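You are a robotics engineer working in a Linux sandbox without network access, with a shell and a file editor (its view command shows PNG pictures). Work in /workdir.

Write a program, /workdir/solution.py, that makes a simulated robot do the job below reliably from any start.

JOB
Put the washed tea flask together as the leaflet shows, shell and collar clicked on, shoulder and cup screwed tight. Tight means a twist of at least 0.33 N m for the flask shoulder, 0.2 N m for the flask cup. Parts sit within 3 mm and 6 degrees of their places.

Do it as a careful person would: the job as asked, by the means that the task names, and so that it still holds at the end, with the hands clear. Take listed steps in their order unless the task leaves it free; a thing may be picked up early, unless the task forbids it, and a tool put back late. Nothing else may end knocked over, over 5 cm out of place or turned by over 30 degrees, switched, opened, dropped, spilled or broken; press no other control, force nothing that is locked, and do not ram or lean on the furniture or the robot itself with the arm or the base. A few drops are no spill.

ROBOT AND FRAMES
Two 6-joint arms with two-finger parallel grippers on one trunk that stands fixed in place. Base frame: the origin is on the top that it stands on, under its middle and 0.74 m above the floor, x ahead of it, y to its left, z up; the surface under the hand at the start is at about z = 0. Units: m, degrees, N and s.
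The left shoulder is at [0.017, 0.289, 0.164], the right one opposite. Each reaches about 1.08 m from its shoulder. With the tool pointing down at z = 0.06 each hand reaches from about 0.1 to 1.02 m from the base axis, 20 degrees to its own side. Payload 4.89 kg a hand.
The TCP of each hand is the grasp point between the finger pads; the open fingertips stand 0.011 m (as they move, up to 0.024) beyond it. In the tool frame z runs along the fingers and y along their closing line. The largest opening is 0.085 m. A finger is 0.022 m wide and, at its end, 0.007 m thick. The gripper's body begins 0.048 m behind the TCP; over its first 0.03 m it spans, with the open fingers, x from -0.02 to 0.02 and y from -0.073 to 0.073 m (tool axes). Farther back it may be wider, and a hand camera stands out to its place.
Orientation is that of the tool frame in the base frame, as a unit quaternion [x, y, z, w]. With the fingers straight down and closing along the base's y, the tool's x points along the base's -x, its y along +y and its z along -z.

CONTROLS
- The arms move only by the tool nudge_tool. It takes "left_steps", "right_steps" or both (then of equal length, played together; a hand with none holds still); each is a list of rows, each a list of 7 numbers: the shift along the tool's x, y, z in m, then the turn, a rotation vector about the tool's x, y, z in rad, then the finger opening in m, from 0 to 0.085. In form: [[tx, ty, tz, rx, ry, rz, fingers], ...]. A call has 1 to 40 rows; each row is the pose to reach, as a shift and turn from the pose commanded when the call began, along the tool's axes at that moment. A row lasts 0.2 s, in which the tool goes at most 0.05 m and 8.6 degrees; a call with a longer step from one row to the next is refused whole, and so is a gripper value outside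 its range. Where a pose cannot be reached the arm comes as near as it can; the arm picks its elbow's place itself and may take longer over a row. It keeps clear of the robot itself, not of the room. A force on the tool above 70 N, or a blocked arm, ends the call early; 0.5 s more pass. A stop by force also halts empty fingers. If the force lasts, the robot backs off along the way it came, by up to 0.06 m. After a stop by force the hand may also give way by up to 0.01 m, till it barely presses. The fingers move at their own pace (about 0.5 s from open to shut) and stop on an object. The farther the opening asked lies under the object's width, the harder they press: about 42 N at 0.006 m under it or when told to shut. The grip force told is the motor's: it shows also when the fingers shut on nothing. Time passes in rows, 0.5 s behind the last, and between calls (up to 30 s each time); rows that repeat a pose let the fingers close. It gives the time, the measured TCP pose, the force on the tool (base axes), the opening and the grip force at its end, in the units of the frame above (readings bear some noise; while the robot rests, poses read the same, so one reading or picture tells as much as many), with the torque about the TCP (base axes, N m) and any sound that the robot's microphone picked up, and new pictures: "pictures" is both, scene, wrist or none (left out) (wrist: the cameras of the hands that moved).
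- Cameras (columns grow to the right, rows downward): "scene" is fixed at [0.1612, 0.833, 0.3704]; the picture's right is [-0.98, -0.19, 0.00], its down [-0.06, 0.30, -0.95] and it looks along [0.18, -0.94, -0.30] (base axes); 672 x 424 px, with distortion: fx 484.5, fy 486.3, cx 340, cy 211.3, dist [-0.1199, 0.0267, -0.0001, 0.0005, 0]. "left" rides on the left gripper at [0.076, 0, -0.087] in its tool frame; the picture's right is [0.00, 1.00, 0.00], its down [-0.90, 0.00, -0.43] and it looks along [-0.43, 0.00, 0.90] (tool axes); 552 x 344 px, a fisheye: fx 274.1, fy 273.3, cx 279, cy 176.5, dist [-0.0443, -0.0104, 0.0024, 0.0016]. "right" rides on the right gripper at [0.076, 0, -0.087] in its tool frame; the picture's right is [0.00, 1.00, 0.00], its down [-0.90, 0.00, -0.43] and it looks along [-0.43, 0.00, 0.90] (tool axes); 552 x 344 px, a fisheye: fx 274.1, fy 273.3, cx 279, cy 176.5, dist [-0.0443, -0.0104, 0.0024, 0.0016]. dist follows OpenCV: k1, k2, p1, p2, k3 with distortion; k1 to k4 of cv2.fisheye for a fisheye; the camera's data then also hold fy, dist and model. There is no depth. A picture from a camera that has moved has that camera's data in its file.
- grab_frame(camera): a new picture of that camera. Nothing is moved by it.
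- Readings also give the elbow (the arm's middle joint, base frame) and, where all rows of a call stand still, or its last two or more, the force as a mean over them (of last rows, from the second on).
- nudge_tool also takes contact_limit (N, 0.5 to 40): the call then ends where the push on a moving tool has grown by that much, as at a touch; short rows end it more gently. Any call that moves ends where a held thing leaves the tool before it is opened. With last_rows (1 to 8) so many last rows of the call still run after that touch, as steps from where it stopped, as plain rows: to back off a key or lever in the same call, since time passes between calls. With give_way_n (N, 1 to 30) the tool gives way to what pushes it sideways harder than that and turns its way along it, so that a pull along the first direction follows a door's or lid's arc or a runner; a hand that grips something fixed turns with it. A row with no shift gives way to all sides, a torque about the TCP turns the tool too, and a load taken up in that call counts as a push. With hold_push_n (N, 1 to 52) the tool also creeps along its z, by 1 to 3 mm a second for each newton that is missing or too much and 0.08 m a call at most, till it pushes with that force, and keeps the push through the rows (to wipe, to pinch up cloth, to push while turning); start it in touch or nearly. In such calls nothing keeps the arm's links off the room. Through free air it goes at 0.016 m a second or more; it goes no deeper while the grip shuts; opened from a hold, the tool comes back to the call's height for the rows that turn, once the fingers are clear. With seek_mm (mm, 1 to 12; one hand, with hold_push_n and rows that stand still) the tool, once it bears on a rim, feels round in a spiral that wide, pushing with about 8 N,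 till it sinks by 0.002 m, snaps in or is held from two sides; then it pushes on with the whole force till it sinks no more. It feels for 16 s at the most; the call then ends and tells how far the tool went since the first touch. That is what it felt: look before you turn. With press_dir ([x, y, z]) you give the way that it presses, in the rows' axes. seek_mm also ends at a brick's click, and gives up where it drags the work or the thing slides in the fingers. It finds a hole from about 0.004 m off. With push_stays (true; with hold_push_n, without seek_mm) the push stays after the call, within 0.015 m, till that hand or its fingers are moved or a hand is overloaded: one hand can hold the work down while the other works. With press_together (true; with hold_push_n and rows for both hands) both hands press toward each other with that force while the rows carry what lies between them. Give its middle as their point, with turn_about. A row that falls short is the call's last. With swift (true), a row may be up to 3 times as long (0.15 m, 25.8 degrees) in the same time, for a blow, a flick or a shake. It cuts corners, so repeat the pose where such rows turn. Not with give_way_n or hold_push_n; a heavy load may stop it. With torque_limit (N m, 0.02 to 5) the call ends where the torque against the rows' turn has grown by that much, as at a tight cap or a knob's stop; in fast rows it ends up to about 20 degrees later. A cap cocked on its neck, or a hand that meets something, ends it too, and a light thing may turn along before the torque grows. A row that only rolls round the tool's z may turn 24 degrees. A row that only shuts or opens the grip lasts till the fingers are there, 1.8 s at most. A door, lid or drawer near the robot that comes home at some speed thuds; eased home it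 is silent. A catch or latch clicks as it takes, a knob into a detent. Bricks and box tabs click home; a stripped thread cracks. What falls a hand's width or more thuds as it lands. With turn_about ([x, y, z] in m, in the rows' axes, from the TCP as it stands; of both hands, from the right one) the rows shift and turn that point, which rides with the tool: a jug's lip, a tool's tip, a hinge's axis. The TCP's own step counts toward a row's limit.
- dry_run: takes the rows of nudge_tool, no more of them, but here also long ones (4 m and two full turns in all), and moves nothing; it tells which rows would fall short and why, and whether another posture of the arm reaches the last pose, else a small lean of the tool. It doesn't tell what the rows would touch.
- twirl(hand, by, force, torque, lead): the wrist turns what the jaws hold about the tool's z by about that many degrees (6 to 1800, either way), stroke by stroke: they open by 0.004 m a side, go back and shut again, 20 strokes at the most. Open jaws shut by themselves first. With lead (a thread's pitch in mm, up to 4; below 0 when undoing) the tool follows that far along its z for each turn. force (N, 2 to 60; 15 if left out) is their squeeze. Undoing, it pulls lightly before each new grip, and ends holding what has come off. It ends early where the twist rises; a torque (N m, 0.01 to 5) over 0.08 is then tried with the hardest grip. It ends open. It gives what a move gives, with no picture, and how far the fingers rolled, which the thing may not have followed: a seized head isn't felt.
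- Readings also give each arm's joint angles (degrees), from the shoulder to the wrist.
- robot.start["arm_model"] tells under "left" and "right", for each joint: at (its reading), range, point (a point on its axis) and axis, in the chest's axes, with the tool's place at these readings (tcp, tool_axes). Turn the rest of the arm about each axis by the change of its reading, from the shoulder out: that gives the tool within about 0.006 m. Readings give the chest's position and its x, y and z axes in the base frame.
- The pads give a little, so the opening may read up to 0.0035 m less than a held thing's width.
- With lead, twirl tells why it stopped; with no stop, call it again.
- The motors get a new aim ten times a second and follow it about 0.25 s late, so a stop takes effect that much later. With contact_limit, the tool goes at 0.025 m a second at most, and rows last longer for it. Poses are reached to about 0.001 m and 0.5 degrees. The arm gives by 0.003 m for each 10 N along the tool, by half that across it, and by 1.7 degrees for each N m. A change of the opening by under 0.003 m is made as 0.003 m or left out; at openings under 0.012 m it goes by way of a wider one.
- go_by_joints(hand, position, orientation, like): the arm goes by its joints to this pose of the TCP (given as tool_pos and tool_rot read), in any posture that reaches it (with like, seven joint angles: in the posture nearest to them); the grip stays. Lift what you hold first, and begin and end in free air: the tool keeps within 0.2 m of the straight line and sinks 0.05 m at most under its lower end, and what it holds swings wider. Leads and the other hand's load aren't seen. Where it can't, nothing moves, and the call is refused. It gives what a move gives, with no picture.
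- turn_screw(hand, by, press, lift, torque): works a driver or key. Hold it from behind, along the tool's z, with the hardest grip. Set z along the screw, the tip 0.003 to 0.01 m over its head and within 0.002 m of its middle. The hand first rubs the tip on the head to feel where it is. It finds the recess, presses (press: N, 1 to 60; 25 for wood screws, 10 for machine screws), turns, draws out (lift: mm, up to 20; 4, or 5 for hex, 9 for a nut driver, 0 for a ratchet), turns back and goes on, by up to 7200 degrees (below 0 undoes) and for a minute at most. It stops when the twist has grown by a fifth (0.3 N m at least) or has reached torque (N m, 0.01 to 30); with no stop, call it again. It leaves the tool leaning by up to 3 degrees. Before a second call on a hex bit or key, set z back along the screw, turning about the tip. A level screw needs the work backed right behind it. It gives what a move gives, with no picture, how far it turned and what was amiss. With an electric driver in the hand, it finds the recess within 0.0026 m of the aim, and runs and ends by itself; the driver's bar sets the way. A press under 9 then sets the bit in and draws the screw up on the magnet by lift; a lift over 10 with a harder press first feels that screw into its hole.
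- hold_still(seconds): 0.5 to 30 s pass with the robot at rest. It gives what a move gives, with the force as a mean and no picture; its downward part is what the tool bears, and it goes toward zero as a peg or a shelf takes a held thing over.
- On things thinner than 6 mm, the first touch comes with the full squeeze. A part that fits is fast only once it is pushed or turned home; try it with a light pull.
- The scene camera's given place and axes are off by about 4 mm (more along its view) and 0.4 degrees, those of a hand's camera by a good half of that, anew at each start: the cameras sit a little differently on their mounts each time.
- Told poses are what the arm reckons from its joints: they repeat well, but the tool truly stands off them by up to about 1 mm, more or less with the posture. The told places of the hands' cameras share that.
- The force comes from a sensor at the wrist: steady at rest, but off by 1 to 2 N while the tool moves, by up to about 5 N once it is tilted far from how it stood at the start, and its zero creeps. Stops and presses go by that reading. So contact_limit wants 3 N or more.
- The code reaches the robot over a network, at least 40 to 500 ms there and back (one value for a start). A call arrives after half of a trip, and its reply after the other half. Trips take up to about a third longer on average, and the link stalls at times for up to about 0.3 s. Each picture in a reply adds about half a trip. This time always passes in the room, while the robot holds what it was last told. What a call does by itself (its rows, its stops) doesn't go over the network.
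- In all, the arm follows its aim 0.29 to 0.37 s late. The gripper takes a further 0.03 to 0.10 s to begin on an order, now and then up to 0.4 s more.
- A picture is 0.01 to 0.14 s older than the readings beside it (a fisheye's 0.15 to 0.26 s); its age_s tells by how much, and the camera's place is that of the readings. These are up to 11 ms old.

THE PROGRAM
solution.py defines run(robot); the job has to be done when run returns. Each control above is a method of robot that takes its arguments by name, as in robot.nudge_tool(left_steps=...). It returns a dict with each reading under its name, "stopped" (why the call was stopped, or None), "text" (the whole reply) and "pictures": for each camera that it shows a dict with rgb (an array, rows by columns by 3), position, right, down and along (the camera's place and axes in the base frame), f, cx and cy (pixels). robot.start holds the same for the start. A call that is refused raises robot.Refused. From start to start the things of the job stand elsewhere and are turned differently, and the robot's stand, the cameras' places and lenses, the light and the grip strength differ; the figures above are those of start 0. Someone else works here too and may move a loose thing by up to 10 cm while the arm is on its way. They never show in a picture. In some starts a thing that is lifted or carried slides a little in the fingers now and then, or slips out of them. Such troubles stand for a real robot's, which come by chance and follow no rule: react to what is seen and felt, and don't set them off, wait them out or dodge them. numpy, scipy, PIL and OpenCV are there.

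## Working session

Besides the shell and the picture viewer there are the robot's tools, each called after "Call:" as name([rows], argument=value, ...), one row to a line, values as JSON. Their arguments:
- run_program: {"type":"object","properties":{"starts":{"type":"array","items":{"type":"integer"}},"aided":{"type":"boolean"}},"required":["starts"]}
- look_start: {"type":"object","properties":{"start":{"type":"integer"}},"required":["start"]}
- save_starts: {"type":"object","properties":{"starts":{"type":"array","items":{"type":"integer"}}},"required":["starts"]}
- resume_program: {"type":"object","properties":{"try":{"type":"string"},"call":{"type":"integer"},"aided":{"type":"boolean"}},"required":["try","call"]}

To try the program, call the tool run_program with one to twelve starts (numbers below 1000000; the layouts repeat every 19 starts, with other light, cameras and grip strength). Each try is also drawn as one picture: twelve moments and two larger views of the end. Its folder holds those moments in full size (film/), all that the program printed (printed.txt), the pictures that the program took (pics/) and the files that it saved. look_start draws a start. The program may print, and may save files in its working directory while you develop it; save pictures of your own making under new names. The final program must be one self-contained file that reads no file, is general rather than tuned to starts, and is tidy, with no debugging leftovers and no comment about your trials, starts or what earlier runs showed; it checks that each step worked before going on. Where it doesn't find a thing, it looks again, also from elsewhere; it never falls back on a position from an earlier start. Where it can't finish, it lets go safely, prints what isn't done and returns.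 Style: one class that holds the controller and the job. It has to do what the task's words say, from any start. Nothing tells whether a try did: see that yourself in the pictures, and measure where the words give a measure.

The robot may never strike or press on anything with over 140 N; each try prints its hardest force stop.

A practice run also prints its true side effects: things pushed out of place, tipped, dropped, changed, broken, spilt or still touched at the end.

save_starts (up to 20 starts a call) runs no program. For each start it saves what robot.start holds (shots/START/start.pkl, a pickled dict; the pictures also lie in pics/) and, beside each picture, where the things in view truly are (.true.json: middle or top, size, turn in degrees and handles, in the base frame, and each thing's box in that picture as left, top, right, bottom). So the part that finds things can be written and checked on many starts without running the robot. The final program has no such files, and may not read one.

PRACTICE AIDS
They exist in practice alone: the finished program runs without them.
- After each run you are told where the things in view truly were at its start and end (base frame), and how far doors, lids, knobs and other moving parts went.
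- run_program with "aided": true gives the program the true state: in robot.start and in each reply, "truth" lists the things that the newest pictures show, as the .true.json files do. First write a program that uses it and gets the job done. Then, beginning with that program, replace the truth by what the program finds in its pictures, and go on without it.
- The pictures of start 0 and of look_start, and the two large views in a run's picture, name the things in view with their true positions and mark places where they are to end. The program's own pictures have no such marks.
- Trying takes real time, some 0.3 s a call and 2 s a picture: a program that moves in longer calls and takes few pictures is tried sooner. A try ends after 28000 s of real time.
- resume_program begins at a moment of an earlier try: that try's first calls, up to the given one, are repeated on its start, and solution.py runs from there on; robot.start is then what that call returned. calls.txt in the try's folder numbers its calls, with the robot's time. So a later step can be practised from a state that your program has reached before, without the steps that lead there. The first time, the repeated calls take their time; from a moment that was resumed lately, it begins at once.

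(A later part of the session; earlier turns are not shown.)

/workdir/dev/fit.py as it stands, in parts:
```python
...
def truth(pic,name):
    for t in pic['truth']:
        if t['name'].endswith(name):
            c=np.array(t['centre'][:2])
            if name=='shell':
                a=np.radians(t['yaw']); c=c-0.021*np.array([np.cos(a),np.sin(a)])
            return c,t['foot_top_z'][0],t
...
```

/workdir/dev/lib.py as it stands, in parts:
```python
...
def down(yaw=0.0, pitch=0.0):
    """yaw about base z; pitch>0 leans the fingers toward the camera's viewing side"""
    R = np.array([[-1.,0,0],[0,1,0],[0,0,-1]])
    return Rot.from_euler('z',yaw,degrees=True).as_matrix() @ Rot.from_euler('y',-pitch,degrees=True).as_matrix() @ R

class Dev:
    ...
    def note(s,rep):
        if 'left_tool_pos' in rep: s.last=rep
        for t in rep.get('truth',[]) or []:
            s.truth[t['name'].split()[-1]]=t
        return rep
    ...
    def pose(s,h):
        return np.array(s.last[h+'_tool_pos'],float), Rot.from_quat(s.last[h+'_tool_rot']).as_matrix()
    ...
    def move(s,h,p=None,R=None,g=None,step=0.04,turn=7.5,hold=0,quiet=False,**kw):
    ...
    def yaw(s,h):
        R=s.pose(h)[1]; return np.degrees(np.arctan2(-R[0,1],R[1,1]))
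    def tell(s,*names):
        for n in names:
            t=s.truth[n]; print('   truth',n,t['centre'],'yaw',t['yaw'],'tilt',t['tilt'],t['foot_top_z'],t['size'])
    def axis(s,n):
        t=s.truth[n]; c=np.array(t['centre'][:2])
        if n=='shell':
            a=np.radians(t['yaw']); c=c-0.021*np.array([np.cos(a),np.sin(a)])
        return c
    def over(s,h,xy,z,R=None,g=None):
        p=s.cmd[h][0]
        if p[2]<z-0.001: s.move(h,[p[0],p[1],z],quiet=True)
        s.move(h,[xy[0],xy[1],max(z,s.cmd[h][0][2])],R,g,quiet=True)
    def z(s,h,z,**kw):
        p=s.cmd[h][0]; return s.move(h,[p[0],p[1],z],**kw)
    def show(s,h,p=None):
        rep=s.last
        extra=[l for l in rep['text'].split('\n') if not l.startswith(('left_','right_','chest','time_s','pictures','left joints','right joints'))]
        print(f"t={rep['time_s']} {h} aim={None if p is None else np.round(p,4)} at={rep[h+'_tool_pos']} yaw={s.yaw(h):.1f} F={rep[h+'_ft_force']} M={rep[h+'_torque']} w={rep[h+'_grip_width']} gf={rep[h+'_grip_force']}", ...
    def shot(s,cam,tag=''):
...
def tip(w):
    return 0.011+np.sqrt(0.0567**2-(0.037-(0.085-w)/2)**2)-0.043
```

View /workdir/view/a.png

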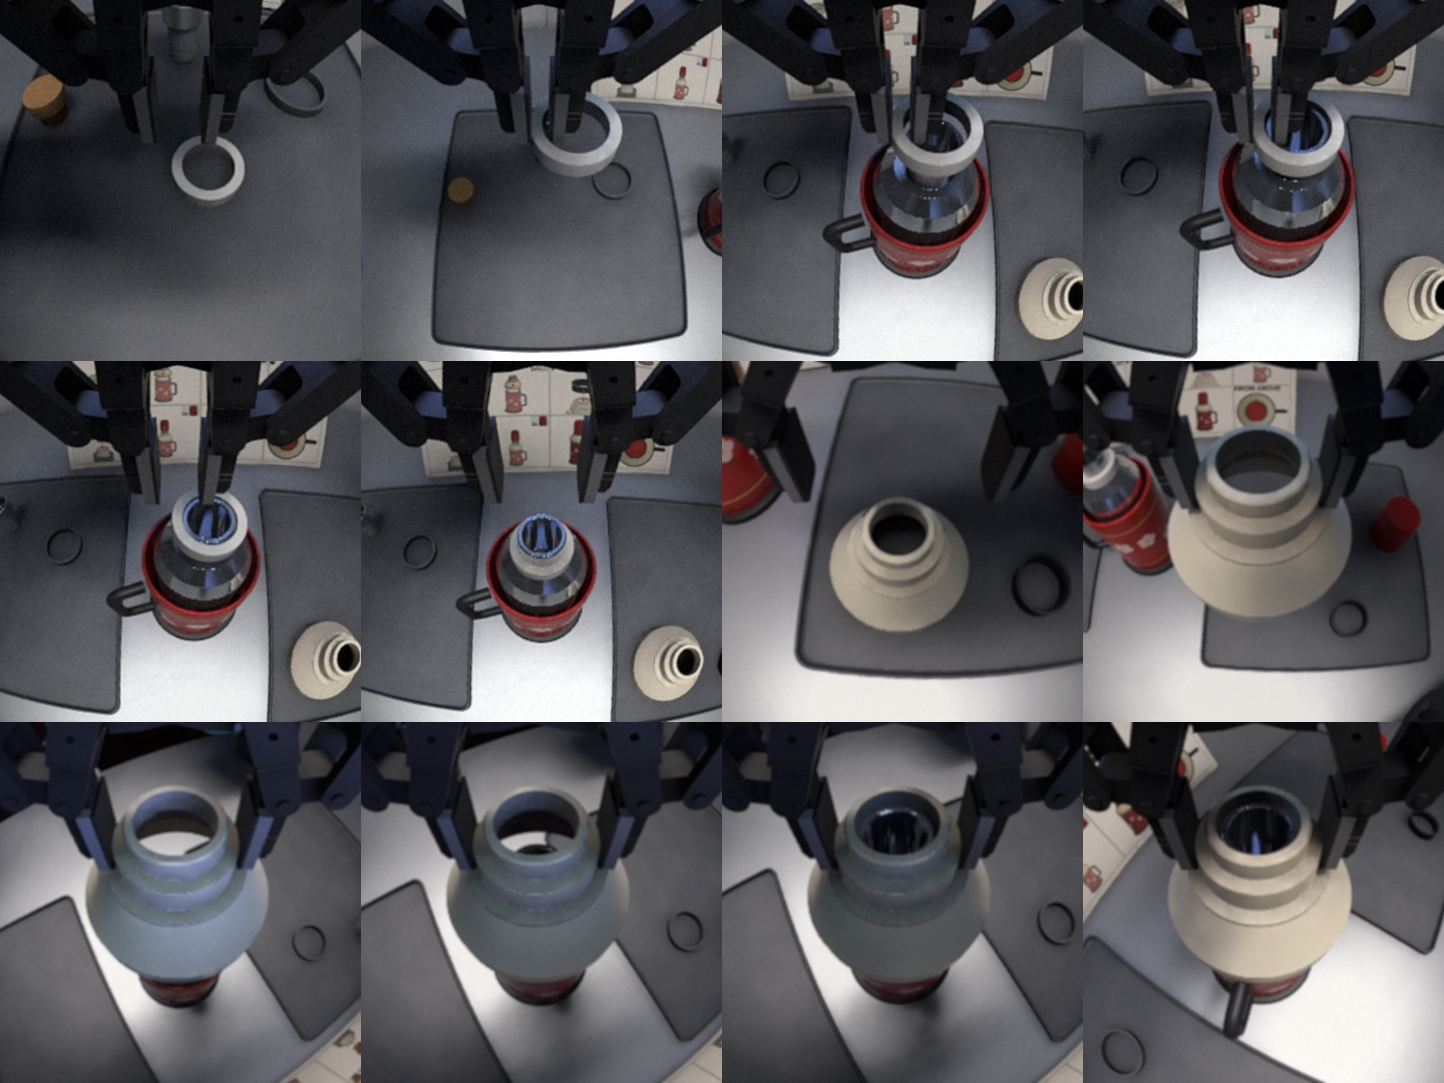

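```bash
cd /workdir; cat >> dev/lib.py <<'E'

def spin(d,h,deg,step=15,g=None,hold=1,**kw):
    n=int(np.ceil(abs(deg)/step)); g=d.grip[h] if g is None else g
    rows=[[0,0,0,0,0,np.radians(deg)*(i+1)/n,g] for i in range(n)]
    rows+=[rows[-1]]*hold
    rep=d.note(d.r.nudge_tool(**{h+'_steps':rows},**kw)); d.cmd[h]=d.pose(h); d.grip[h]=g
    d.show(h); return rep
E
cat > dev/ex9.py <<'E'
def run(robot):
    d=Dev(robot)
    h='right'
    d.shot(h,'a'); d.tell('shoulder','shell','foot')
    for k in range(5):
        d.move(h,g=0.064,hold=1,quiet=True)
        spin(d,h,-140,20); spin(d,h,-140,20)
        d.move(h,g=0,hold=2)
        for j in range(2):
            rep=spin(d,h,140,12,hold=2,hold_push_n=20,torque_limit=0.2)
            d.shot(h,'a'); d.tell('shoulder','shell')
            if rep['stopped']: break
        if rep['stopped']: break
    print(rep['text'])
    for j in range(8):
        rep=spin(d,h,5,2.5,hold=3,hold_push_n=40)
        d.shot(h,'a'); d.tell('shoulder','shell','foot')
        if abs(rep[h+'_torque'][2])>0.5: break
E
cat dev/lib.py dev/ex9.py > solution.py
```

```text
(no output)
```

Call:
resume_program(try="runs/011_start5", call=143, aided=true)

```text
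start 5: the program ran to its end; ended at 293 s after 57 calls; force stops 0; side effects: teaflask shoulder is still touched; picture: runs/012_start5/film.png
truly, at the start (base frame, m): flask foot middle [0.371, 0.005, 0.01], turned -110.0 degrees; liner pad middle [0.344, 0.129, 0.014], turned -19.0 degrees; flask liner middle [0.514, 0.124, 0.097], turned -58.0 degrees; neck seal middle [0.365, 0.263, 0.01], turned 24.0 degrees; tea strainer middle [0.479, 0.278, 0.035], turned -45.0 degrees; flask cork middle [0.417, 0.379, 0.02], turned 39.0 degrees; flask shell middle [0.442, -0.2, 0.072], turned -56.0 degrees; flask shoulder middle [0.277, -0.159, 0.039], turned -92.0 degrees; pouring collar middle [0.257, -0.273, 0.012], turned -92.0 degrees; flask cup middle [0.384, -0.353, 0.039], turned 104.0 degrees; grey draining tray middle [0.359, -0.248, 0.006], turned -92.0 degrees; grey draining tray middle [0.392, 0.254, 0.007], turned -90.0 degrees; tea flask leaflet middle [0.68, -0.008, 0.133], turned -89.0 degrees
truly, at the end (base frame, m): flask foot middle [0.377, 0.003, 0.011], turned -116.0 degrees; flask liner middle [0.378, 0.001, 0.113], turned -65.0 degrees; neck seal middle [0.379, -0.001, 0.184], turned 18.0 degrees; tea strainer middle [0.479, 0.278, 0.035], turned -45.0 degrees; flask cork middle [0.417, 0.379, 0.02], turned 39.0 degrees; flask shell middle [0.373, 0.023, 0.079], turned 103.0 degrees; flask shoulder middle [0.379, 0.0, 0.172], turned 165.0 degrees; pouring collar middle [0.257, -0.273, 0.012], turned -92.0 degrees; flask cup middle [0.384, -0.353, 0.039], turned 104.0 degrees; tea flask leaflet middle [0.68, -0.008, 0.133], turned -89.0 degrees; grey draining tray middle [0.359, -0.248, 0.006], turned -92.0 degrees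; grey draining tray middle [0.392, 0.254, 0.007], turned -90.0 degrees
rt by 0.0 m and 2.0 degrees)']
   truth shoulder [0.376, 0.003, 0.172] yaw 166.0 tilt 1 [0.136, 0.207] [0.102, 0.102, 0.069]
   truth shell [0.37, 0.025, 0.079] yaw 104.0 tilt 1 [0.01, 0.147] [0.136, 0.094, 0.135]
   truth foot [0.375, 0.005, 0.01] yaw -115.0 tilt 1 [0.0, 0.021] [0.108, 0.108, 0.019]
t=289.7 right aim=None at=[0.3769, 0.0021, 0.1998] yaw=-137.1 F=[-5.9, 7.6, 26.4] M=[0.21, 0.32, -0.07] w=0.0527 gf=41.5 | ['right hand out of reach, approached as far as the arm can: row 1 (row 1: joint 6 at its end (1 is at the shoulder); short by 0.0 m and 2.0 degrees)']
   truth shoulder [0.377, 0.002, 0.172] yaw 166.0 tilt 1 [0.136, 0.207] [0.102, 0.102, 0.069]
   truth shell [0.371, 0.024, 0.079] yaw 104.0 tilt 1 [0.01, 0.147] [0.136, 0.094, 0.135]
   truth foot [0.375, 0.005, 0.01] yaw -115.0 tilt 1 [0.0, 0.021] [0.108, 0.108, 0.019]
t=290.9 right aim=None at=[0.3781, 0.0006, 0.2004] yaw=-137.4 F=[-6.3, 8.4, 28.3] M=[0.29, 0.43, -0.05] w=0.0527 gf=41.1 | ['right hand out of reach, approached as far as the arm can: row 1 (row 1: joint 6 at its end (1 is at the shoulder); short by 0.0 m and 2.0 degrees)']
   truth shoulder [0.378, 0.001, 0.172] yaw 166.0 tilt 1 [0.136, 0.208] [0.102, 0.102, 0.069]
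   truth shell [0.372, 0.023, 0.079] yaw 104.0 tilt 1 [0.01, 0.148] [0.136, 0.094, 0.135]
   truth foot [0.376, 0.004, 0.011] yaw -116.0 tilt 1 [-0.001, 0.022] [0.108, 0.108, 0.019]
t=292.0 right aim=None at=[0.3786, 0.0003, 0.2004] yaw=-137.5 F=[-6.1, 8.2, 28.4] M=[0.27, 0.49, -0.07] w=0.0527 gf=40.9 | ['right hand out of reach, approached as far as the arm can: row 1 (row 1: joint 6 at its end (1 is at the shoulder); short by 0.0 m and 2.0 degrees)']
   truth shoulder [0.378, 0.001, 0.172] yaw 166.0 tilt 1 [0.136, 0.208] [0.102, 0.102, 0.069]
   truth shell [0.372, 0.023, 0.079] yaw 104.0 tilt 1 [0.01, 0.148] [0.136, 0.094, 0.135]
   truth foot [0.376, 0.004, 0.01] yaw -116.0 tilt 1 [-0.001, 0.022] [0.108, 0.108, 0.019]
t=293.2 right aim=None at=[0.3797, -0.0005, 0.2004] yaw=-137.8 F=[-6.8, 9.7, 29.5] M=[0.38, 0.53, -0.04] w=0.0527 gf=41.3 | ['right hand out of reach, approached as far as the arm can: row 1 (row 1: joint 6 at its end (1 is at the shoulder); short by 0.0 m and 2.0 degrees)']
   truth shoulder [0.379, 0.0, 0.172] yaw 165.0 tilt 1 [0.136, 0.208] [0.102, 0.102, 0.069]
   truth shell [0.373, 0.023, 0.079] yaw 103.0 tilt 1 [0.01, 0.149] [0.136, 0.094, 0.135]
   truth foot [0.377, 0.003, 0.011] yaw -116.0 tilt 1 [-0.001, 0.022] [0.108, 0.108, 0.019]
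```

```bash
cd /workdir; grep -v -e 'w=0.06' -e 'truth shell' -e 'truth foot' runs/012_start5/printed.txt | head -34 | cut -c1-175 | sed 's/aim=None //; s/\[0.102, 0.102, 0.069\]//'
```

```text
   truth shoulder [0.374, 0.003, 0.175] yaw 131.0 tilt 0 [0.14, 0.209] 
t=212.2 right aim=[0.3728 0.0045 0.2054] at=[0.3725, 0.0042, 0.2055] yaw=142.8 F=[-0.1, -0.6, 0.3] M=[-0.01, 0.06, 0.0] w=0.0527 gf=41.0 | []
t=215.8 right at=[0.3742, 0.004, 0.2041] yaw=3.1 F=[3.0, -3.1, 18.3] M=[-0.19, 0.01, 0.09] w=0.0527 gf=42.1 | []
   truth shoulder [0.373, 0.004, 0.173] yaw -9.0 tilt 0 [0.138, 0.208] 
t=219.5 right at=[0.3727, 0.0037, 0.2023] yaw=-136.6 F=[-3.0, -2.9, 19.5] M=[-0.1, 0.2, 0.09] w=0.0527 gf=42.2 | []
   truth shoulder [0.374, 0.005, 0.171] yaw -148.0 tilt 0 [0.137, 0.206] 
t=228.3 right aim=[0.3739 0.0044 0.1989] at=[0.3739, 0.0045, 0.2024] yaw=143.1 F=[1.3, -1.6, 19.0] M=[-0.22, 0.07, 0.07] w=0.0536 gf=41.2 | []
t=231.9 right at=[0.3729, 0.0053, 0.201] yaw=3.6 F=[-2.8, -2.2, 19.6] M=[-0.11, 0.19, 0.08] w=0.0536 gf=41.4 | []
   truth shoulder [0.374, 0.005, 0.173] yaw -25.0 tilt 0 [0.138, 0.207] 
t=235.6 right at=[0.3739, 0.0054, 0.1995] yaw=-136.1 F=[0.4, 3.3, 19.4] M=[-0.2, 0.24, 0.07] w=0.0536 gf=41.8 | []
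   truth shoulder [0.374, 0.005, 0.171] yaw -164.0 tilt 0 [0.137, 0.206] 
t=244.4 right aim=[0.3743 0.0056 0.1994] at=[0.374, 0.0053, 0.2022] yaw=143.2 F=[0.1, -1.9, 25.6] M=[-0.21, 0.3, -0.08] w=0.0539 gf=41.1 | []
t=248.0 right at=[0.3734, 0.0052, 0.2006] yaw=3.3 F=[-1.2, 0.4, 19.5] M=[-0.13, 0.16, 0.09] w=0.0539 gf=40.8 | []
   truth shoulder [0.374, 0.005, 0.173] yaw -39.0 tilt 0 [0.138, 0.207] 
t=251.7 right at=[0.374, 0.0051, 0.1991] yaw=-136.2 F=[0.4, 2.9, 19.0] M=[-0.3, 0.04, 0.09] w=0.0539 gf=40.7 | []
   truth shoulder [0.374, 0.005, 0.171] yaw -178.0 tilt 0 [0.136, 0.206] 
t=260.8 right aim=[0.3738 0.0054 0.1986] at=[0.3737, 0.0054, 0.2022] yaw=143.2 F=[-0.1, -2.2, 26.1] M=[-0.2, 0.31, -0.07] w=0.0539 gf=40.6 | []
t=264.3 right at=[0.3735, 0.0054, 0.2006] yaw=3.3 F=[0.9, -0.8, 19.2] M=[-0.17, 0.2, 0.07] w=0.0539 gf=40.6 | []
   truth shoulder [0.374, 0.005, 0.173] yaw -45.0 tilt 0 [0.138, 0.207] 
t=268.1 right at=[0.374, 0.0052, 0.1991] yaw=-136.2 F=[-1.4, 1.9, 19.0] M=[-0.33, 0.02, 0.08] w=0.0539 gf=39.8 | []
   truth shoulder [0.374, 0.005, 0.171] yaw 176.0 tilt 0 [0.136, 0.206] 
t=276.4 right aim=[0.3739 0.0052 0.1984] at=[0.3737, 0.0055, 0.2021] yaw=143.2 F=[-0.4, -1.5, 25.5] M=[-0.32, 0.05, -0.08] w=0.0533 gf=40.9 | []
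t=280.0 right at=[0.3738, 0.0054, 0.2006] yaw=3.4 F=[-1.0, 0.2, 18.9] M=[-0.13, 0.28, 0.07] w=0.0527 gf=41.3 | []
   truth shoulder [0.374, 0.005, 0.172] yaw -53.0 tilt 0 [0.138, 0.207] 
t=283.8 right at=[0.3737, 0.0053, 0.1992] yaw=-136.2 F=[-0.1, 3.4, 21.2] M=[-0.29, 0.05, 0.07] w=0.0527 gf=41.0 | []
   truth shoulder [0.374, 0.005, 0.171] yaw 167.0 tilt 0 [0.136, 0.206] 
time_s: 283.8
left_tool_pos: [0.4207, 0.2996, 0.3294]
left_tool_rot: [0.0, 1.0, -0.001, 0.0]
left_ft_force: [-0.2, 0.1, -0.1]
left_mean force: [-0.28, 0.11, 0.01]
left_torque: [-0.04, -0.04, 0.0]
left_grip_width: 0.0853
left_grip_force: 0.0
```

```bash
cd /workdir; cat > dev/ex9.py <<'E'
def run(robot):
    d=Dev(robot)
    h='right'
    d.shot(h,'a'); d.tell('shoulder','shell','foot')
    d.move(h,g=0.064,hold=1,quiet=True); d.cmd[h]=d.pose(h)
    f=d.axis('shoulder')
    d.move(h,[*f,0.2105],down(-100),hold=1)
    d.move(h,[*f,0.2105],down(0),hold=1)
    d.shot(h,'a'); d.tell('shoulder','shell','foot')
    a=d.truth['shell']['yaw']; u=np.array([np.cos(np.radians(a)),np.sin(np.radians(a)),0])
    R=down(a-180,45); p=np.array([*d.axis('shell'),0.095])+0.092*u
    d.move('left',p-R[:,2]*0.12+[0,0,0.1],R,g=0.04,hold=1)
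    d.move('left',p-R[:,2]*0.06,R,hold=1); d.shot('left','h')
    d.move('left',p,R,hold=1,contact_limit=8); d.shot('left','h')
    d.move('left',g=0,hold=3); d.shot('left','h'); d.shot('scene','s'); d.tell('shoulder','shell','foot')
    for k in range(3):
        rep=d.note(robot.twirl(hand=h,by=720,force=25,torque=0.3,lead=3)); d.show(h); d.show('left')
        d.shot(h,'a'); d.tell('shoulder','shell','foot')
        if 'twist' in rep['text'] and 'rose' in rep['text']: break
    print(rep['text'])
E
cat dev/lib.py dev/ex9.py > solution.py
```

```text
(no output)
```

Call:
resume_program(try="runs/011_start5", call=143, aided=true)

```text
start 5: the program ran to its end; ended at 260 s after 15 calls; force stops 0; side effects: teaflask shell is still touched; picture: runs/013_start5/film.png
truly, at the start (base frame, m): flask foot middle [0.371, 0.005, 0.01], turned -110.0 degrees; liner pad middle [0.344, 0.129, 0.014], turned -19.0 degrees; flask liner middle [0.514, 0.124, 0.097], turned -58.0 degrees; neck seal middle [0.365, 0.263, 0.01], turned 24.0 degrees; tea strainer middle [0.479, 0.278, 0.035], turned -45.0 degrees; flask cork middle [0.417, 0.379, 0.02], turned 39.0 degrees; flask shell middle [0.442, -0.2, 0.072], turned -56.0 degrees; flask shoulder middle [0.277, -0.159, 0.039], turned -92.0 degrees; pouring collar middle [0.257, -0.273, 0.012], turned -92.0 degrees; flask cup middle [0.384, -0.353, 0.039], turned 104.0 degrees; grey draining tray middle [0.359, -0.248, 0.006], turned -92.0 degrees; grey draining tray middle [0.392, 0.254, 0.007], turned -90.0 degrees; tea flask leaflet middle [0.68, -0.008, 0.133], turned -89.0 degrees
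truly, at the end (base frame, m): flask foot middle [0.375, 0.004, 0.01], turned -113.0 degrees; flask liner middle [0.375, 0.004, 0.112], turned -62.0 degrees; tea strainer middle [0.479, 0.278, 0.035], turned -45.0 degrees; flask shell middle [0.369, 0.025, 0.078], turned 107.0 degrees; flask shoulder middle [0.375, 0.004, 0.17], turned 62.0 degrees; pouring collar middle [0.257, -0.273, 0.012], turned -92.0 degrees; flask cup middle [0.384, -0.353, 0.039], turned 104.0 degrees; grey draining tray middle [0.392, 0.254, 0.007], turned -90.0 degrees; tea flask leaflet middle [0.68, -0.008, 0.133], turned -89.0 degrees; grey draining tray middle [0.359, -0.248, 0.006], turned -92.0 degrees
oot [0.374, 0.004, 0.01] yaw -114.0 tilt 0 [0.0, 0.019] [0.108, 0.108, 0.019]
t=215.2 left aim=[0.3277 0.1745 0.2799] at=[0.3277, 0.1745, 0.2801] yaw=-74.8 F=[-0.6, -1.1, 1.1] M=[0.26, -0.03, 0.07] w=0.04 gf=0.1 | []
t=217.0 left aim=[0.3386 0.1336 0.1374] at=[0.3385, 0.1334, 0.1376] yaw=-75.2 F=[-0.2, -1.5, 1.8] M=[0.36, 0.04, 0.06] w=0.04 gf=0.1 | []
t=220.5 left aim=[0.3496 0.0926 0.095 ] at=[0.3495, 0.0925, 0.0945] yaw=-75.2 F=[-0.6, -1.5, 1.3] M=[0.29, -0.02, 0.09] w=0.04 gf=0.0 | []
t=222.5 left aim=[0.3496 0.0926 0.095 ] at=[0.3494, 0.0928, 0.0945] yaw=-75.1 F=[-2.2, 0.4, 1.8] M=[0.43, 0.12, -0.13] w=0.0109 gf=41.5 | []
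   truth shoulder [0.374, 0.004, 0.175] yaw 131.0 tilt 0 [0.14, 0.209] [0.102, 0.102, 0.069]
   truth shell [0.368, 0.024, 0.078] yaw 106.0 tilt 0 [0.01, 0.145] [0.136, 0.094, 0.135]
   truth foot [0.374, 0.004, 0.01] yaw -114.0 tilt 0 [0.0, 0.019] [0.108, 0.108, 0.019]
t=260.1 right aim=None at=[0.3753, 0.0042, 0.2046] yaw=-9.4 F=[0.2, -0.3, 0.9] M=[0.03, 0.02, 0.01] w=0.0676 gf=0.0 | ['fingers rolled: 416.0', 'strokes: 5', 'stopped: the twist at the wrist rose to the torque asked for']
t=260.1 left aim=None at=[0.3495, 0.0929, 0.0945] yaw=-75.1 F=[0.7, -1.5, 1.2] M=[0.21, -0.16, 0.27] w=0.0109 gf=41.7 | ['fingers rolled: 416.0', 'strokes: 5', 'stopped: the twist at the wrist rose to the torque asked for']
   truth shoulder [0.375, 0.004, 0.17] yaw 62.0 tilt 0 [0.135, 0.204] [0.102, 0.102, 0.069]
   truth shell [0.369, 0.025, 0.078] yaw 107.0 tilt 0 [0.01, 0.145] [0.136, 0.094, 0.135]
   truth foot [0.375, 0.004, 0.01] yaw -113.0 tilt 0 [0.0, 0.019] [0.108, 0.108, 0.019]
time_s: 260.1
left_tool_pos: [0.3495, 0.0929, 0.0945]
left_tool_rot: [0.563, 0.733, -0.233, 0.302]
left_ft_force: [0.7, -1.5, 1.2]
left_mean force: [-1.18, -0.78, 2.26]
left_torque: [0.21, -0.16, 0.27]
left_grip_width: 0.0109
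left_grip_force: 41.7
left_joint angles: [6.3, 0.8, 0.0, 154.8, 175.5, 48.8, -61.3]
left_elbow: [0.065, 0.4121, 0.589]
right_tool_pos: [0.3753, 0.0042, 0.2046]
right_tool_rot: [0.082, 0.997, 0.0, -0.004]
right_ft_force: [0.2, -0.3, 0.9]
right_mean force: [0.54, -0.02, 0.94]
right_torque: [0.03, 0.02, 0.01]
right_grip_width: 0.0676
right_grip_force: 0.0
right_joint angles: [38.6, 6.1, 0.0, 104.7, 110.6, 89.7, 48.0]
right_elbow: [0.091, -0.3861, 0.587]
chest position: [-0.0, -0.0001, 0.164]
chest axes: [[1.0, 0.0, 0.0], [0.0, 1.0, 0.0], [0.0, 0.0, 1.0]]
fingers rolled: 416.0
strokes: 5
stopped: the twist at the wrist rose to the torque asked for
```

```bash
cd /workdir; tail -2 runs/013_start5/calls.txt; cat > dev/ex9.py <<'E'
def run(robot):
    d=Dev(robot)
    h='right'
    spin(d,h,-60,g=0.067)
    d.move(h,g=0,hold=3)
    for j in range(22):
        rows=[[0,0,0,0,0,np.radians(3),0]]*4
        rep=d.note(robot.nudge_tool(right_steps=rows))
        print(round(d.yaw(h),1),rep['right_torque'][2],rep['left_torque'][2],rep['right_tool_pos'],rep['right_mean force'],rep['right_grip_force'],[l for l in rep['text'].split('\n') if 'heard' in l or 'stop' in l])
        if j%4==3:
            d.shot(h,'a'); print('    ',d.truth['shoulder']['yaw'],d.truth['shell']['yaw'],d.truth['foot']['yaw'])
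        if 'crack' in rep['text']: break
E
cat dev/lib.py dev/ex9.py > solution.py
```

```text
157 260.1 s twirl
158 260.2 s grab_frame
```

Call:
resume_program(try="runs/013_start5", call=157, aided=true)

```text
start 5: the program ran to its end; ended at 299 s after 29 calls; force stops 0; side effects: teaflask shoulder is still touched; teaflask shell is still touched; picture: runs/014_start5/film.png
truly, at the start (base frame, m): flask foot middle [0.371, 0.005, 0.01], turned -110.0 degrees; liner pad middle [0.344, 0.129, 0.014], turned -19.0 degrees; flask liner middle [0.514, 0.124, 0.097], turned -58.0 degrees; neck seal middle [0.365, 0.263, 0.01], turned 24.0 degrees; tea strainer middle [0.479, 0.278, 0.035], turned -45.0 degrees; flask cork middle [0.417, 0.379, 0.02], turned 39.0 degrees; flask shell middle [0.442, -0.2, 0.072], turned -56.0 degrees; flask shoulder middle [0.277, -0.159, 0.039], turned -92.0 degrees; pouring collar middle [0.257, -0.273, 0.012], turned -92.0 degrees; flask cup middle [0.384, -0.353, 0.039], turned 104.0 degrees; grey draining tray middle [0.359, -0.248, 0.006], turned -92.0 degrees; grey draining tray middle [0.392, 0.254, 0.007], turned -90.0 degrees; tea flask leaflet middle [0.68, -0.008, 0.133], turned -89.0 degrees
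truly, at the end (base frame, m): flask foot middle [0.358, 0.002, 0.011], turned -125.0 degrees; flask liner middle [0.357, 0.004, 0.113], turned -74.0 degrees; tea strainer middle [0.479, 0.278, 0.035], turned -45.0 degrees; flask cork middle [0.417, 0.379, 0.02], turned 39.0 degrees; flask shell middle [0.356, 0.025, 0.078], turned 94.0 degrees; flask shoulder middle [0.357, 0.006, 0.171], turned 42.0 degrees; pouring collar middle [0.257, -0.273, 0.012], turned -92.0 degrees; flask cup middle [0.384, -0.353, 0.039], turned 104.0 degrees; grey draining tray middle [0.392, 0.254, 0.007], turned -90.0 degrees; tea flask leaflet middle [0.68, -0.008, 0.133], turned -89.0 degrees; grey draining tray middle [0.359, -0.248, 0.006], turned -92.0 degrees
t=261.8 right aim=None at=[0.3751, 0.0041, 0.2048] yaw=50.6 F=[0.5, 0.3, 0.7] M=[-0.03, 0.08, 0.01] w=0.0676 gf=0.0 | []
t=263.6 right aim=[0.3751 0.0041 0.2048] at=[0.3751, 0.0038, 0.2051] yaw=50.4 F=[1.0, -0.6, 0.7] M=[-0.07, -0.22, 0.0] w=0.0527 gf=41.9 | []
48.9 0.56 -0.17 [0.374, 0.0039, 0.2051] [-1.76, -1.83, 1.34] 41.6 []
45.8 0.59 -0.14 [0.3736, 0.0042, 0.2051] [-1.7, -2.85, 1.38] 42.5 []
42.5 0.61 -0.13 [0.3738, 0.0042, 0.2051] [-2.82, -1.95, 0.97] 41.8 []
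40.0 0.88 -0.12 [0.3732, 0.0041, 0.2048] [-3.14, -1.1, 1.11] 41.8 []
     52.0 104.0 -115.0
37.4 1.09 -0.11 [0.3729, 0.0042, 0.2049] [-4.32, -1.83, 1.49] 41.6 []
34.9 1.13 -0.09 [0.3729, 0.0043, 0.2049] [-5.36, -0.26, 1.31] 41.6 []
31.3 0.94 -0.07 [0.3732, 0.0043, 0.2049] [-4.04, 0.46, 1.16] 42.1 []
28.2 0.84 -0.07 [0.3734, 0.0045, 0.2048] [-2.9, 1.12, 0.96] 41.7 []
     49.0 102.0 -118.0
25.2 0.69 -0.09 [0.3734, 0.0047, 0.2048] [-3.43, -0.25, 1.36] 41.9 []
21.7 0.65 -0.17 [0.3737, 0.0047, 0.2047] [-1.89, 1.33, 0.89] 42.1 []
18.2 0.39 -0.04 [0.3745, 0.0045, 0.2049] [-0.57, 1.63, 0.58] 42.4 []
15.6 0.6 -0.17 [0.374, 0.0043, 0.2049] [-1.62, -0.51, 0.51] 41.2 []
     48.0 100.0 -120.0
13.1 0.79 -0.17 [0.3742, 0.0041, 0.2049] [-2.42, 0.31, 1.0] 40.8 []
10.3 0.8 -0.15 [0.3732, 0.004, 0.2049] [-3.15, -0.66, 0.99] 41.3 []
7.2 0.93 -0.13 [0.3733, 0.0042, 0.2048] [-4.25, -2.02, 1.01] 41.0 []
3.9 0.81 -0.06 [0.3735, 0.0037, 0.2047] [-3.94, -2.6, 1.37] 41.9 []
     44.0 96.0 -123.0
0.0 0.32 0.08 [0.3747, 0.0033, 0.2047] [-1.48, -3.8, 2.14] 39.3 []
-2.7 0.42 -0.12 [0.3748, 0.0029, 0.2049] [0.03, -5.26, 1.28] 37.9 []
-5.7 0.49 -0.13 [0.3749, 0.002, 0.2054] [0.06, -5.64, 2.85] 35.9 []
-8.4 0.58 -0.14 [0.3751, 0.0021, 0.2057] [-1.24, -7.3, 4.73] 35.5 []
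     42.0 95.0 -125.0
-11.5 0.63 -0.09 [0.3745, 0.0023, 0.2058] [-1.72, -7.59, 4.81] 35.2 []
-15.2 0.15 0.22 [0.3756, 0.0016, 0.2065] [0.5, -9.16, 6.77] 37.5 []
```

```bash
cd /workdir; cat runs/014_start5/printed.txt | cut -c1-150
```

```text
t=261.8 right aim=None at=[0.3751, 0.0041, 0.2048] yaw=50.6 F=[0.5, 0.3, 0.7] M=[-0.03, 0.08, 0.01] w=0.0676 gf=0.0 | []
t=263.6 right aim=[0.3751 0.0041 0.2048] at=[0.3751, 0.0038, 0.2051] yaw=50.4 F=[1.0, -0.6, 0.7] M=[-0.07, -0.22, 0.0] w=0.0527 gf=41.9 | []
48.9 0.56 -0.17 [0.374, 0.0039, 0.2051] [-1.76, -1.83, 1.34] 41.6 []
45.8 0.59 -0.14 [0.3736, 0.0042, 0.2051] [-1.7, -2.85, 1.38] 42.5 []
42.5 0.61 -0.13 [0.3738, 0.0042, 0.2051] [-2.82, -1.95, 0.97] 41.8 []
40.0 0.88 -0.12 [0.3732, 0.0041, 0.2048] [-3.14, -1.1, 1.11] 41.8 []
     52.0 104.0 -115.0
37.4 1.09 -0.11 [0.3729, 0.0042, 0.2049] [-4.32, -1.83, 1.49] 41.6 []
34.9 1.13 -0.09 [0.3729, 0.0043, 0.2049] [-5.36, -0.26, 1.31] 41.6 []
31.3 0.94 -0.07 [0.3732, 0.0043, 0.2049] [-4.04, 0.46, 1.16] 42.1 []
28.2 0.84 -0.07 [0.3734, 0.0045, 0.2048] [-2.9, 1.12, 0.96] 41.7 []
     49.0 102.0 -118.0
25.2 0.69 -0.09 [0.3734, 0.0047, 0.2048] [-3.43, -0.25, 1.36] 41.9 []
21.7 0.65 -0.17 [0.3737, 0.0047, 0.2047] [-1.89, 1.33, 0.89] 42.1 []
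18.2 0.39 -0.04 [0.3745, 0.0045, 0.2049] [-0.57, 1.63, 0.58] 42.4 []
15.6 0.6 -0.17 [0.374, 0.0043, 0.2049] [-1.62, -0.51, 0.51] 41.2 []
     48.0 100.0 -120.0
13.1 0.79 -0.17 [0.3742, 0.0041, 0.2049] [-2.42, 0.31, 1.0] 40.8 []
10.3 0.8 -0.15 [0.3732, 0.004, 0.2049] [-3.15, -0.66, 0.99] 41.3 []
7.2 0.93 -0.13 [0.3733, 0.0042, 0.2048] [-4.25, -2.02, 1.01] 41.0 []
3.9 0.81 -0.06 [0.3735, 0.0037, 0.2047] [-3.94, -2.6, 1.37] 41.9 []
     44.0 96.0 -123.0
0.0 0.32 0.08 [0.3747, 0.0033, 0.2047] [-1.48, -3.8, 2.14] 39.3 []
-2.7 0.42 -0.12 [0.3748, 0.0029, 0.2049] [0.03, -5.26, 1.28] 37.9 []
-5.7 0.49 -0.13 [0.3749, 0.002, 0.2054] [0.06, -5.64, 2.85] 35.9 []
-8.4 0.58 -0.14 [0.3751, 0.0021, 0.2057] [-1.24, -7.3, 4.73] 35.5 []
     42.0 95.0 -125.0
-11.5 0.63 -0.09 [0.3745, 0.0023, 0.2058] [-1.72, -7.59, 4.81] 35.2 []
-15.2 0.15 0.22 [0.3756, 0.0016, 0.2065] [0.5, -9.16, 6.77] 37.5 []
```

```bash
cd /workdir; cat >> dev/lib.py <<'E'

def raw(d,h,rows,**kw):
    rep=d.note(d.r.nudge_tool(**{h+'_steps':rows},**kw)); d.cmd[h]=d.pose(h); d.grip[h]=rows[-1][6]
    print('  raw',round(d.yaw(h),1),rep[h+'_tool_pos'],'F',rep.get(h+'_mean force',rep[h+'_ft_force']),'M',rep[h+'_torque'],rep[h+'_grip_width'],rep[h+'_grip_force'],[l[:90] for l in rep['text'].split('\n') if 'heard' in l or 'stop' in l or 'reach' in l or 'seek' in l or 'touch' in l])
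    return rep
def press(d,h,n,top,dz=0.002):
    k=0
    for k in range(1,n+1):
        rep=raw(d,h,[[0,0,dz,0,0,0,d.grip[h]]]*3)
        if rep[h+'_ft_force'][2]>top: break
    return k*dz
def back(d,h,dz):
    raw(d,h,[[0,0,-dz,0,0,0,d.grip[h]]]*2)
E
cat > dev/ex10.py <<'E'
def run(robot):
    d=Dev(robot)
    d.move('left',g=0.04,hold=1,quiet=True); p,R=d.cmd['left']; d.move('left',p-R[:,2]*0.08+[0,0,0.02],quiet=True); d.z('left',0.3,quiet=True); d.move('left',[0.42,0.3,0.33],down(),g=0.085,quiet=True)
    h='right'
    spin(d,h,-60,g=0.067)
    d.move(h,g=0,hold=3)
    dz=press(d,h,4,30,0.005)
    for j in range(8):
        rep=raw(d,h,[[0,0,0,0,0,np.radians(1.5),0]]*3)
        if j%2: d.shot(h,'a'); print('    ',d.truth['shoulder']['yaw'],d.truth['shell']['yaw'],d.truth['foot']['yaw'])
        if rep[h+'_torque'][2]>0.9: break
    raw(d,h,[[0,0,0,0,0,np.radians(-1.5),0]]*3)
    back(d,h,dz)
    d.move(h,g=0.067,hold=1); d.z(h,0.28,hold=1); d.shot(h,'shdone'); d.tell('shoulder','shell')
    f=d.axis('shoulder')
    c=d.axis('collar')
    d.over(h,c,0.28,down(0),g=0.07); d.z(h,0.08,quiet=True,hold=1); d.shot(h,'collar')
    d.z(h,0.012+tip(0.052),hold=1,step=0.02); d.move(h,g=0.047,hold=2)
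    d.z(h,0.26,hold=1); d.shot(h,'collarheld'); d.tell('collar')
    off=d.axis('collar')-d.cmd[h][0][:2]; print(off)
    d.move(h,[*(f-off),0.26],hold=1,quiet=True); d.z(h,0.24,hold=1); d.shot(h,'collarover'); d.tell('collar','shoulder')
    d.z(h,0.21,contact_limit=3,step=0.001,hold=1); d.shot(h,'collaron'); d.tell('collar')
    dz=press(d,h,12,30); d.shot(h,'collaron'); d.tell('collar')
    back(d,h,dz); d.move(h,g=0.065,hold=1); d.z(h,0.28,hold=1); d.shot(h,'collardone'); d.tell('collar','shoulder')
E
cat dev/lib.py dev/ex10.py > solution.py
```

```text
(no output)
```

Call:
resume_program(try="runs/013_start5", call=157, aided=true)

```text
start 5: the program ran to its end; ended at 334 s after 56 calls; force stops 0; side effects: none; picture: runs/015_start5/film.png
truly, at the start (base frame, m): flask foot middle [0.371, 0.005, 0.01], turned -110.0 degrees; liner pad middle [0.344, 0.129, 0.014], turned -19.0 degrees; flask liner middle [0.514, 0.124, 0.097], turned -58.0 degrees; neck seal middle [0.365, 0.263, 0.01], turned 24.0 degrees; tea strainer middle [0.479, 0.278, 0.035], turned -45.0 degrees; flask cork middle [0.417, 0.379, 0.02], turned 39.0 degrees; flask shell middle [0.442, -0.2, 0.072], turned -56.0 degrees; flask shoulder middle [0.277, -0.159, 0.039], turned -92.0 degrees; pouring collar middle [0.257, -0.273, 0.012], turned -92.0 degrees; flask cup middle [0.384, -0.353, 0.039], turned 104.0 degrees; grey draining tray middle [0.359, -0.248, 0.006], turned -92.0 degrees; grey draining tray middle [0.392, 0.254, 0.007], turned -90.0 degrees; tea flask leaflet middle [0.68, -0.008, 0.133], turned -89.0 degrees
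truly, at the end (base frame, m): flask foot middle [0.372, 0.004, 0.01], turned -116.0 degrees; flask liner middle [0.373, 0.004, 0.112], turned -65.0 degrees; tea strainer middle [0.479, 0.278, 0.035], turned -45.0 degrees; flask cork middle [0.417, 0.379, 0.02], turned 39.0 degrees; flask shell middle [0.367, 0.025, 0.078], turned 103.0 degrees; flask shoulder middle [0.372, 0.004, 0.17], turned 52.0 degrees; pouring collar middle [0.373, 0.004, 0.203], turned -95.0 degrees; flask cup middle [0.384, -0.353, 0.039], turned 104.0 degrees; grey draining tray middle [0.392, 0.254, 0.007], turned -90.0 degrees; tea flask leaflet middle [0.68, -0.008, 0.133], turned -89.0 degrees; grey draining tray middle [0.359, -0.248, 0.006], turned -92.0 degrees
 0.052, 0.016]
[0. 0.]
t=308.9 right aim=[0.372 0.004 0.24 ] at=[0.3719, 0.0043, 0.2403] yaw=0.2 F=[0.4, 0.1, 1.0] M=[-0.02, 0.05, 0.02] w=0.0521 gf=20.4 | []
   truth collar [0.371, 0.004, 0.219] yaw -93.0 tilt 1 [0.211, 0.227] [0.052, 0.052, 0.016]
   truth shoulder [0.372, 0.004, 0.17] yaw 52.0 tilt 0 [0.135, 0.204] [0.102, 0.102, 0.069]
t=313.6 right aim=[0.372 0.004 0.21 ] at=[0.3721, 0.0041, 0.2237] yaw=0.2 F=[0.4, -0.1, 1.4] M=[0.0, 0.03, 0.0] w=0.0521 gf=20.5 | ["stopped in row 19 (right hand): the force on the tool changed by as much as was asked; the commanded pose now lies on the row's line, as far along as the tool got"]
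   truth collar [0.372, 0.004, 0.203] yaw -93.0 tilt 1 [0.194, 0.211] [0.052, 0.052, 0.016]
  raw 0.2 [0.3722, 0.0041, 0.2235] F [0.07, -0.11, 5.2] M [-0.04, 0.09, 0.0] 0.0521 20.4 []
  raw 0.1 [0.3724, 0.0042, 0.2234] F [-0.64, -0.7, 10.0] M [-0.14, 0.07, -0.01] 0.0521 20.4 []
  raw 0.1 [0.3727, 0.0044, 0.2231] F [-1.22, -1.5, 13.99] M [-0.01, 0.09, 0.0] 0.0521 19.7 []
  raw 0.2 [0.3727, 0.0043, 0.2218] F [-0.42, -0.2, 14.28] M [0.04, 0.07, 0.01] 0.0521 20.3 []
  raw 0.2 [0.3727, 0.0042, 0.219] F [0.23, -1.65, 14.32] M [0.04, 0.07, 0.02] 0.0521 20.3 []
  raw 0.2 [0.3729, 0.0042, 0.2173] F [0.6, -1.32, 14.07] M [0.03, 0.14, 0.02] 0.0521 19.8 []
  raw 0.2 [0.3728, 0.0044, 0.2151] F [0.4, -0.52, 14.13] M [-0.03, 0.09, 0.02] 0.0521 19.9 []
  raw 0.2 [0.3727, 0.0045, 0.2136] F [0.94, -2.2, 14.18] M [-0.09, 0.17, 0.04] 0.0521 19.7 []
  raw 0.2 [0.3729, 0.0042, 0.2135] F [-0.41, -0.02, 18.97] M [-0.09, 0.11, 0.01] 0.0521 19.7 []
  raw 0.2 [0.3727, 0.0043, 0.2134] F [0.48, -1.1, 23.61] M [-0.16, 0.12, 0.02] 0.0521 19.8 []
  raw 0.2 [0.3728, 0.0045, 0.2133] F [0.12, -1.78, 28.04] M [-0.15, 0.09, 0.0] 0.0521 19.6 []
  raw 0.1 [0.3729, 0.0046, 0.2132] F [-1.08, -2.13, 32.55] M [-0.23, 0.18, 0.0] 0.0521 19.8 []
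   truth collar [0.373, 0.005, 0.202] yaw -94.0 tilt 0 [0.194, 0.21] [0.052, 0.052, 0.016]
  raw 0.2 [0.3719, 0.0043, 0.224] F [0.2, -0.1, 0.2] M [0.02, 0.02, 0.0] 0.0521 19.4 []
t=332.6 right aim=[0.3719 0.0043 0.224 ] at=[0.372, 0.0042, 0.224] yaw=0.2 F=[0.4, 0.2, 0.2] M=[-0.01, 0.04, -0.01] w=0.0657 gf=0.0 | []
t=334.0 right aim=[0.3719 0.0043 0.28  ] at=[0.3718, 0.0043, 0.2795] yaw=0.2 F=[0.2, -0.1, 0.4] M=[0.01, 0.03, -0.01] w=0.0657 gf=0.0 | []
   truth collar [0.373, 0.004, 0.203] yaw -95.0 tilt 0 [0.195, 0.211] [0.052, 0.052, 0.016]
   truth shoulder [0.372, 0.004, 0.17] yaw 52.0 tilt 0 [0.135, 0.204] [0.102, 0.102, 0.069]
```

```bash
cd /workdir; head -42 runs/015_start5/printed.txt | cut -c1-150; tail -1 runs/015_start5/calls.txt
```

```text
t=269.4 right aim=None at=[0.3751, 0.0041, 0.2048] yaw=50.6 F=[0.5, 0.1, 1.1] M=[-0.01, 0.07, 0.0] w=0.0676 gf=0.1 | []
t=271.1 right aim=[0.3751 0.0041 0.2048] at=[0.3751, 0.004, 0.2051] yaw=50.6 F=[0.0, -0.6, 0.7] M=[-0.08, -0.22, 0.0] w=0.0527 gf=41.7 | []
  raw 50.6 [0.3752, 0.0041, 0.205] F [-1.7, -1.18, 12.3] M [-0.24, -0.08, -0.01] 0.0527 41.7 []
  raw 50.6 [0.375, 0.0043, 0.2048] F [-2.14, -3.01, 23.86] M [-0.11, 0.13, 0.01] 0.0527 42.7 []
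  raw 50.6 [0.375, 0.0045, 0.2019] F [-1.7, -1.2, 29.08] M [-0.07, 0.07, 0.01] 0.0527 41.7 []
  raw 50.6 [0.3755, 0.0049, 0.1999] F [-2.53, -2.15, 35.22] M [-0.04, 0.11, 0.02] 0.0527 41.9 []
  raw 49.8 [0.3754, 0.0053, 0.1994] F [-0.92, -3.84, 34.0] M [-0.1, -0.03, 0.41] 0.0527 42.0 []
  raw 48.7 [0.3753, 0.0052, 0.1989] F [-0.14, -1.86, 33.93] M [-0.12, -0.06, 0.53] 0.0533 41.6 []
     61.0 106.0 -113.0
  raw 47.0 [0.3754, 0.0053, 0.1985] F [-1.35, -1.59, 32.79] M [-0.16, -0.05, 0.57] 0.0533 41.7 []
  raw 45.7 [0.3752, 0.0054, 0.1984] F [-0.09, -0.33, 32.79] M [-0.13, 0.13, 0.58] 0.0533 41.3 []
     58.0 105.0 -114.0
  raw 44.2 [0.3755, 0.0053, 0.1984] F [-1.0, 0.48, 32.83] M [-0.19, 0.02, 0.56] 0.0533 42.0 []
  raw 42.6 [0.3755, 0.0055, 0.1983] F [0.57, -0.51, 32.98] M [-0.09, -0.04, 0.57] 0.0533 41.7 []
     55.0 105.0 -115.0
  raw 41.1 [0.3753, 0.0055, 0.1982] F [0.18, -0.36, 33.07] M [-0.07, 0.13, 0.57] 0.0533 41.3 []
  raw 39.5 [0.3756, 0.0054, 0.1982] F [-1.16, 0.24, 33.22] M [-0.13, -0.04, 0.54] 0.0533 41.8 []
     52.0 104.0 -115.0
  raw 39.6 [0.3755, 0.0055, 0.1982] F [0.02, -0.36, 33.16] M [-0.12, -0.05, -0.17] 0.0533 41.7 []
  raw 39.9 [0.3744, 0.004, 0.2047] F [0.4, 0.0, 0.6] M [0.0, 0.05, -0.02] 0.0533 41.5 []
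t=293.7 right aim=[0.3744 0.004  0.2047] at=[0.3745, 0.004, 0.2048] yaw=39.9 F=[-0.3, -0.3, 0.9] M=[0.05, -0.05, -0.01] w=0.0673 gf=0.0 | []
t=295.0 right aim=[0.3744 0.004  0.28  ] at=[0.3742, 0.0042, 0.2804] yaw=39.9 F=[0.9, -0.2, 0.1] M=[0.03, 0.14, 0.01] w=0.0673 gf=0.0 | []
   truth shoulder [0.372, 0.004, 0.17] yaw 52.0 tilt 0 [0.135, 0.204] [0.102, 0.102, 0.069]
   truth shell [0.367, 0.024, 0.078] yaw 103.0 tilt 0 [0.01, 0.145] [0.136, 0.094, 0.135]
t=301.3 right aim=[ 0.257  -0.273   0.0329] at=[0.2577, -0.2738, 0.0336] yaw=0.2 F=[0.6, 0.4, 1.2] M=[-0.04, 0.1, 0.02] w=0.0704 gf=0.0 | []
t=302.8 right aim=[ 0.257  -0.273   0.0329] at=[0.2576, -0.2738, 0.0335] yaw=0.2 F=[0.5, -0.2, 1.1] M=[0.04, 0.08, 0.0] w=0.0521 gf=20.0 | []
t=305.0 right aim=[ 0.257 -0.273  0.26 ] at=[0.2577, -0.2728, 0.2599] yaw=0.2 F=[-0.2, -0.2, 0.0] M=[0.03, -0.02, -0.01] w=0.0521 gf=20.0 | []
   truth collar [0.257, -0.273, 0.239] yaw -93.0 tilt 0 [0.231, 0.247] [0.052, 0.052, 0.016]
[0. 0.]
t=308.9 right aim=[0.372 0.004 0.24 ] at=[0.3719, 0.0043, 0.2403] yaw=0.2 F=[0.4, 0.1, 1.0] M=[-0.02, 0.05, 0.02] w=0.0521 gf=20.4 | []
   truth collar [0.371, 0.004, 0.219] yaw -93.0 tilt 1 [0.211, 0.227] [0.052, 0.052, 0.016]
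   truth shoulder [0.372, 0.004, 0.17] yaw 52.0 tilt 0 [0.135, 0.204] [0.102, 0.102, 0.069]
t=313.6 right aim=[0.372 0.004 0.21 ] at=[0.3721, 0.0041, 0.2237] yaw=0.2 F=[0.4, -0.1, 1.4] M=[0.0, 0.03, 0.0] w=0.0521 gf=20.5 | ["stopped in row 19
   truth collar [0.372, 0.004, 0.203] yaw -93.0 tilt 1 [0.194, 0.211] [0.052, 0.052, 0.016]
  raw 0.2 [0.3722, 0.0041, 0.2235] F [0.07, -0.11, 5.2] M [-0.04, 0.09, 0.0] 0.0521 20.4 []
  raw 0.1 [0.3724, 0.0042, 0.2234] F [-0.64, -0.7, 10.0] M [-0.14, 0.07, -0.01] 0.0521 20.4 []
  raw 0.1 [0.3727, 0.0044, 0.2231] F [-1.22, -1.5, 13.99] M [-0.01, 0.09, 0.0] 0.0521 19.7 []
  raw 0.2 [0.3727, 0.0043, 0.2218] F [-0.42, -0.2, 14.28] M [0.04, 0.07, 0.01] 0.0521 20.3 []
  raw 0.2 [0.3727, 0.0042, 0.219] F [0.23, -1.65, 14.32] M [0.04, 0.07, 0.02] 0.0521 20.3 []
  raw 0.2 [0.3729, 0.0042, 0.2173] F [0.6, -1.32, 14.07] M [0.03, 0.14, 0.02] 0.0521 19.8 []
  raw 0.2 [0.3728, 0.0044, 0.2151] F [0.4, -0.52, 14.13] M [-0.03, 0.09, 0.02] 0.0521 19.9 []
  raw 0.2 [0.3727, 0.0045, 0.2136] F [0.94, -2.2, 14.18] M [-0.09, 0.17, 0.04] 0.0521 19.7 []
213 334.1 s grab_frame
```

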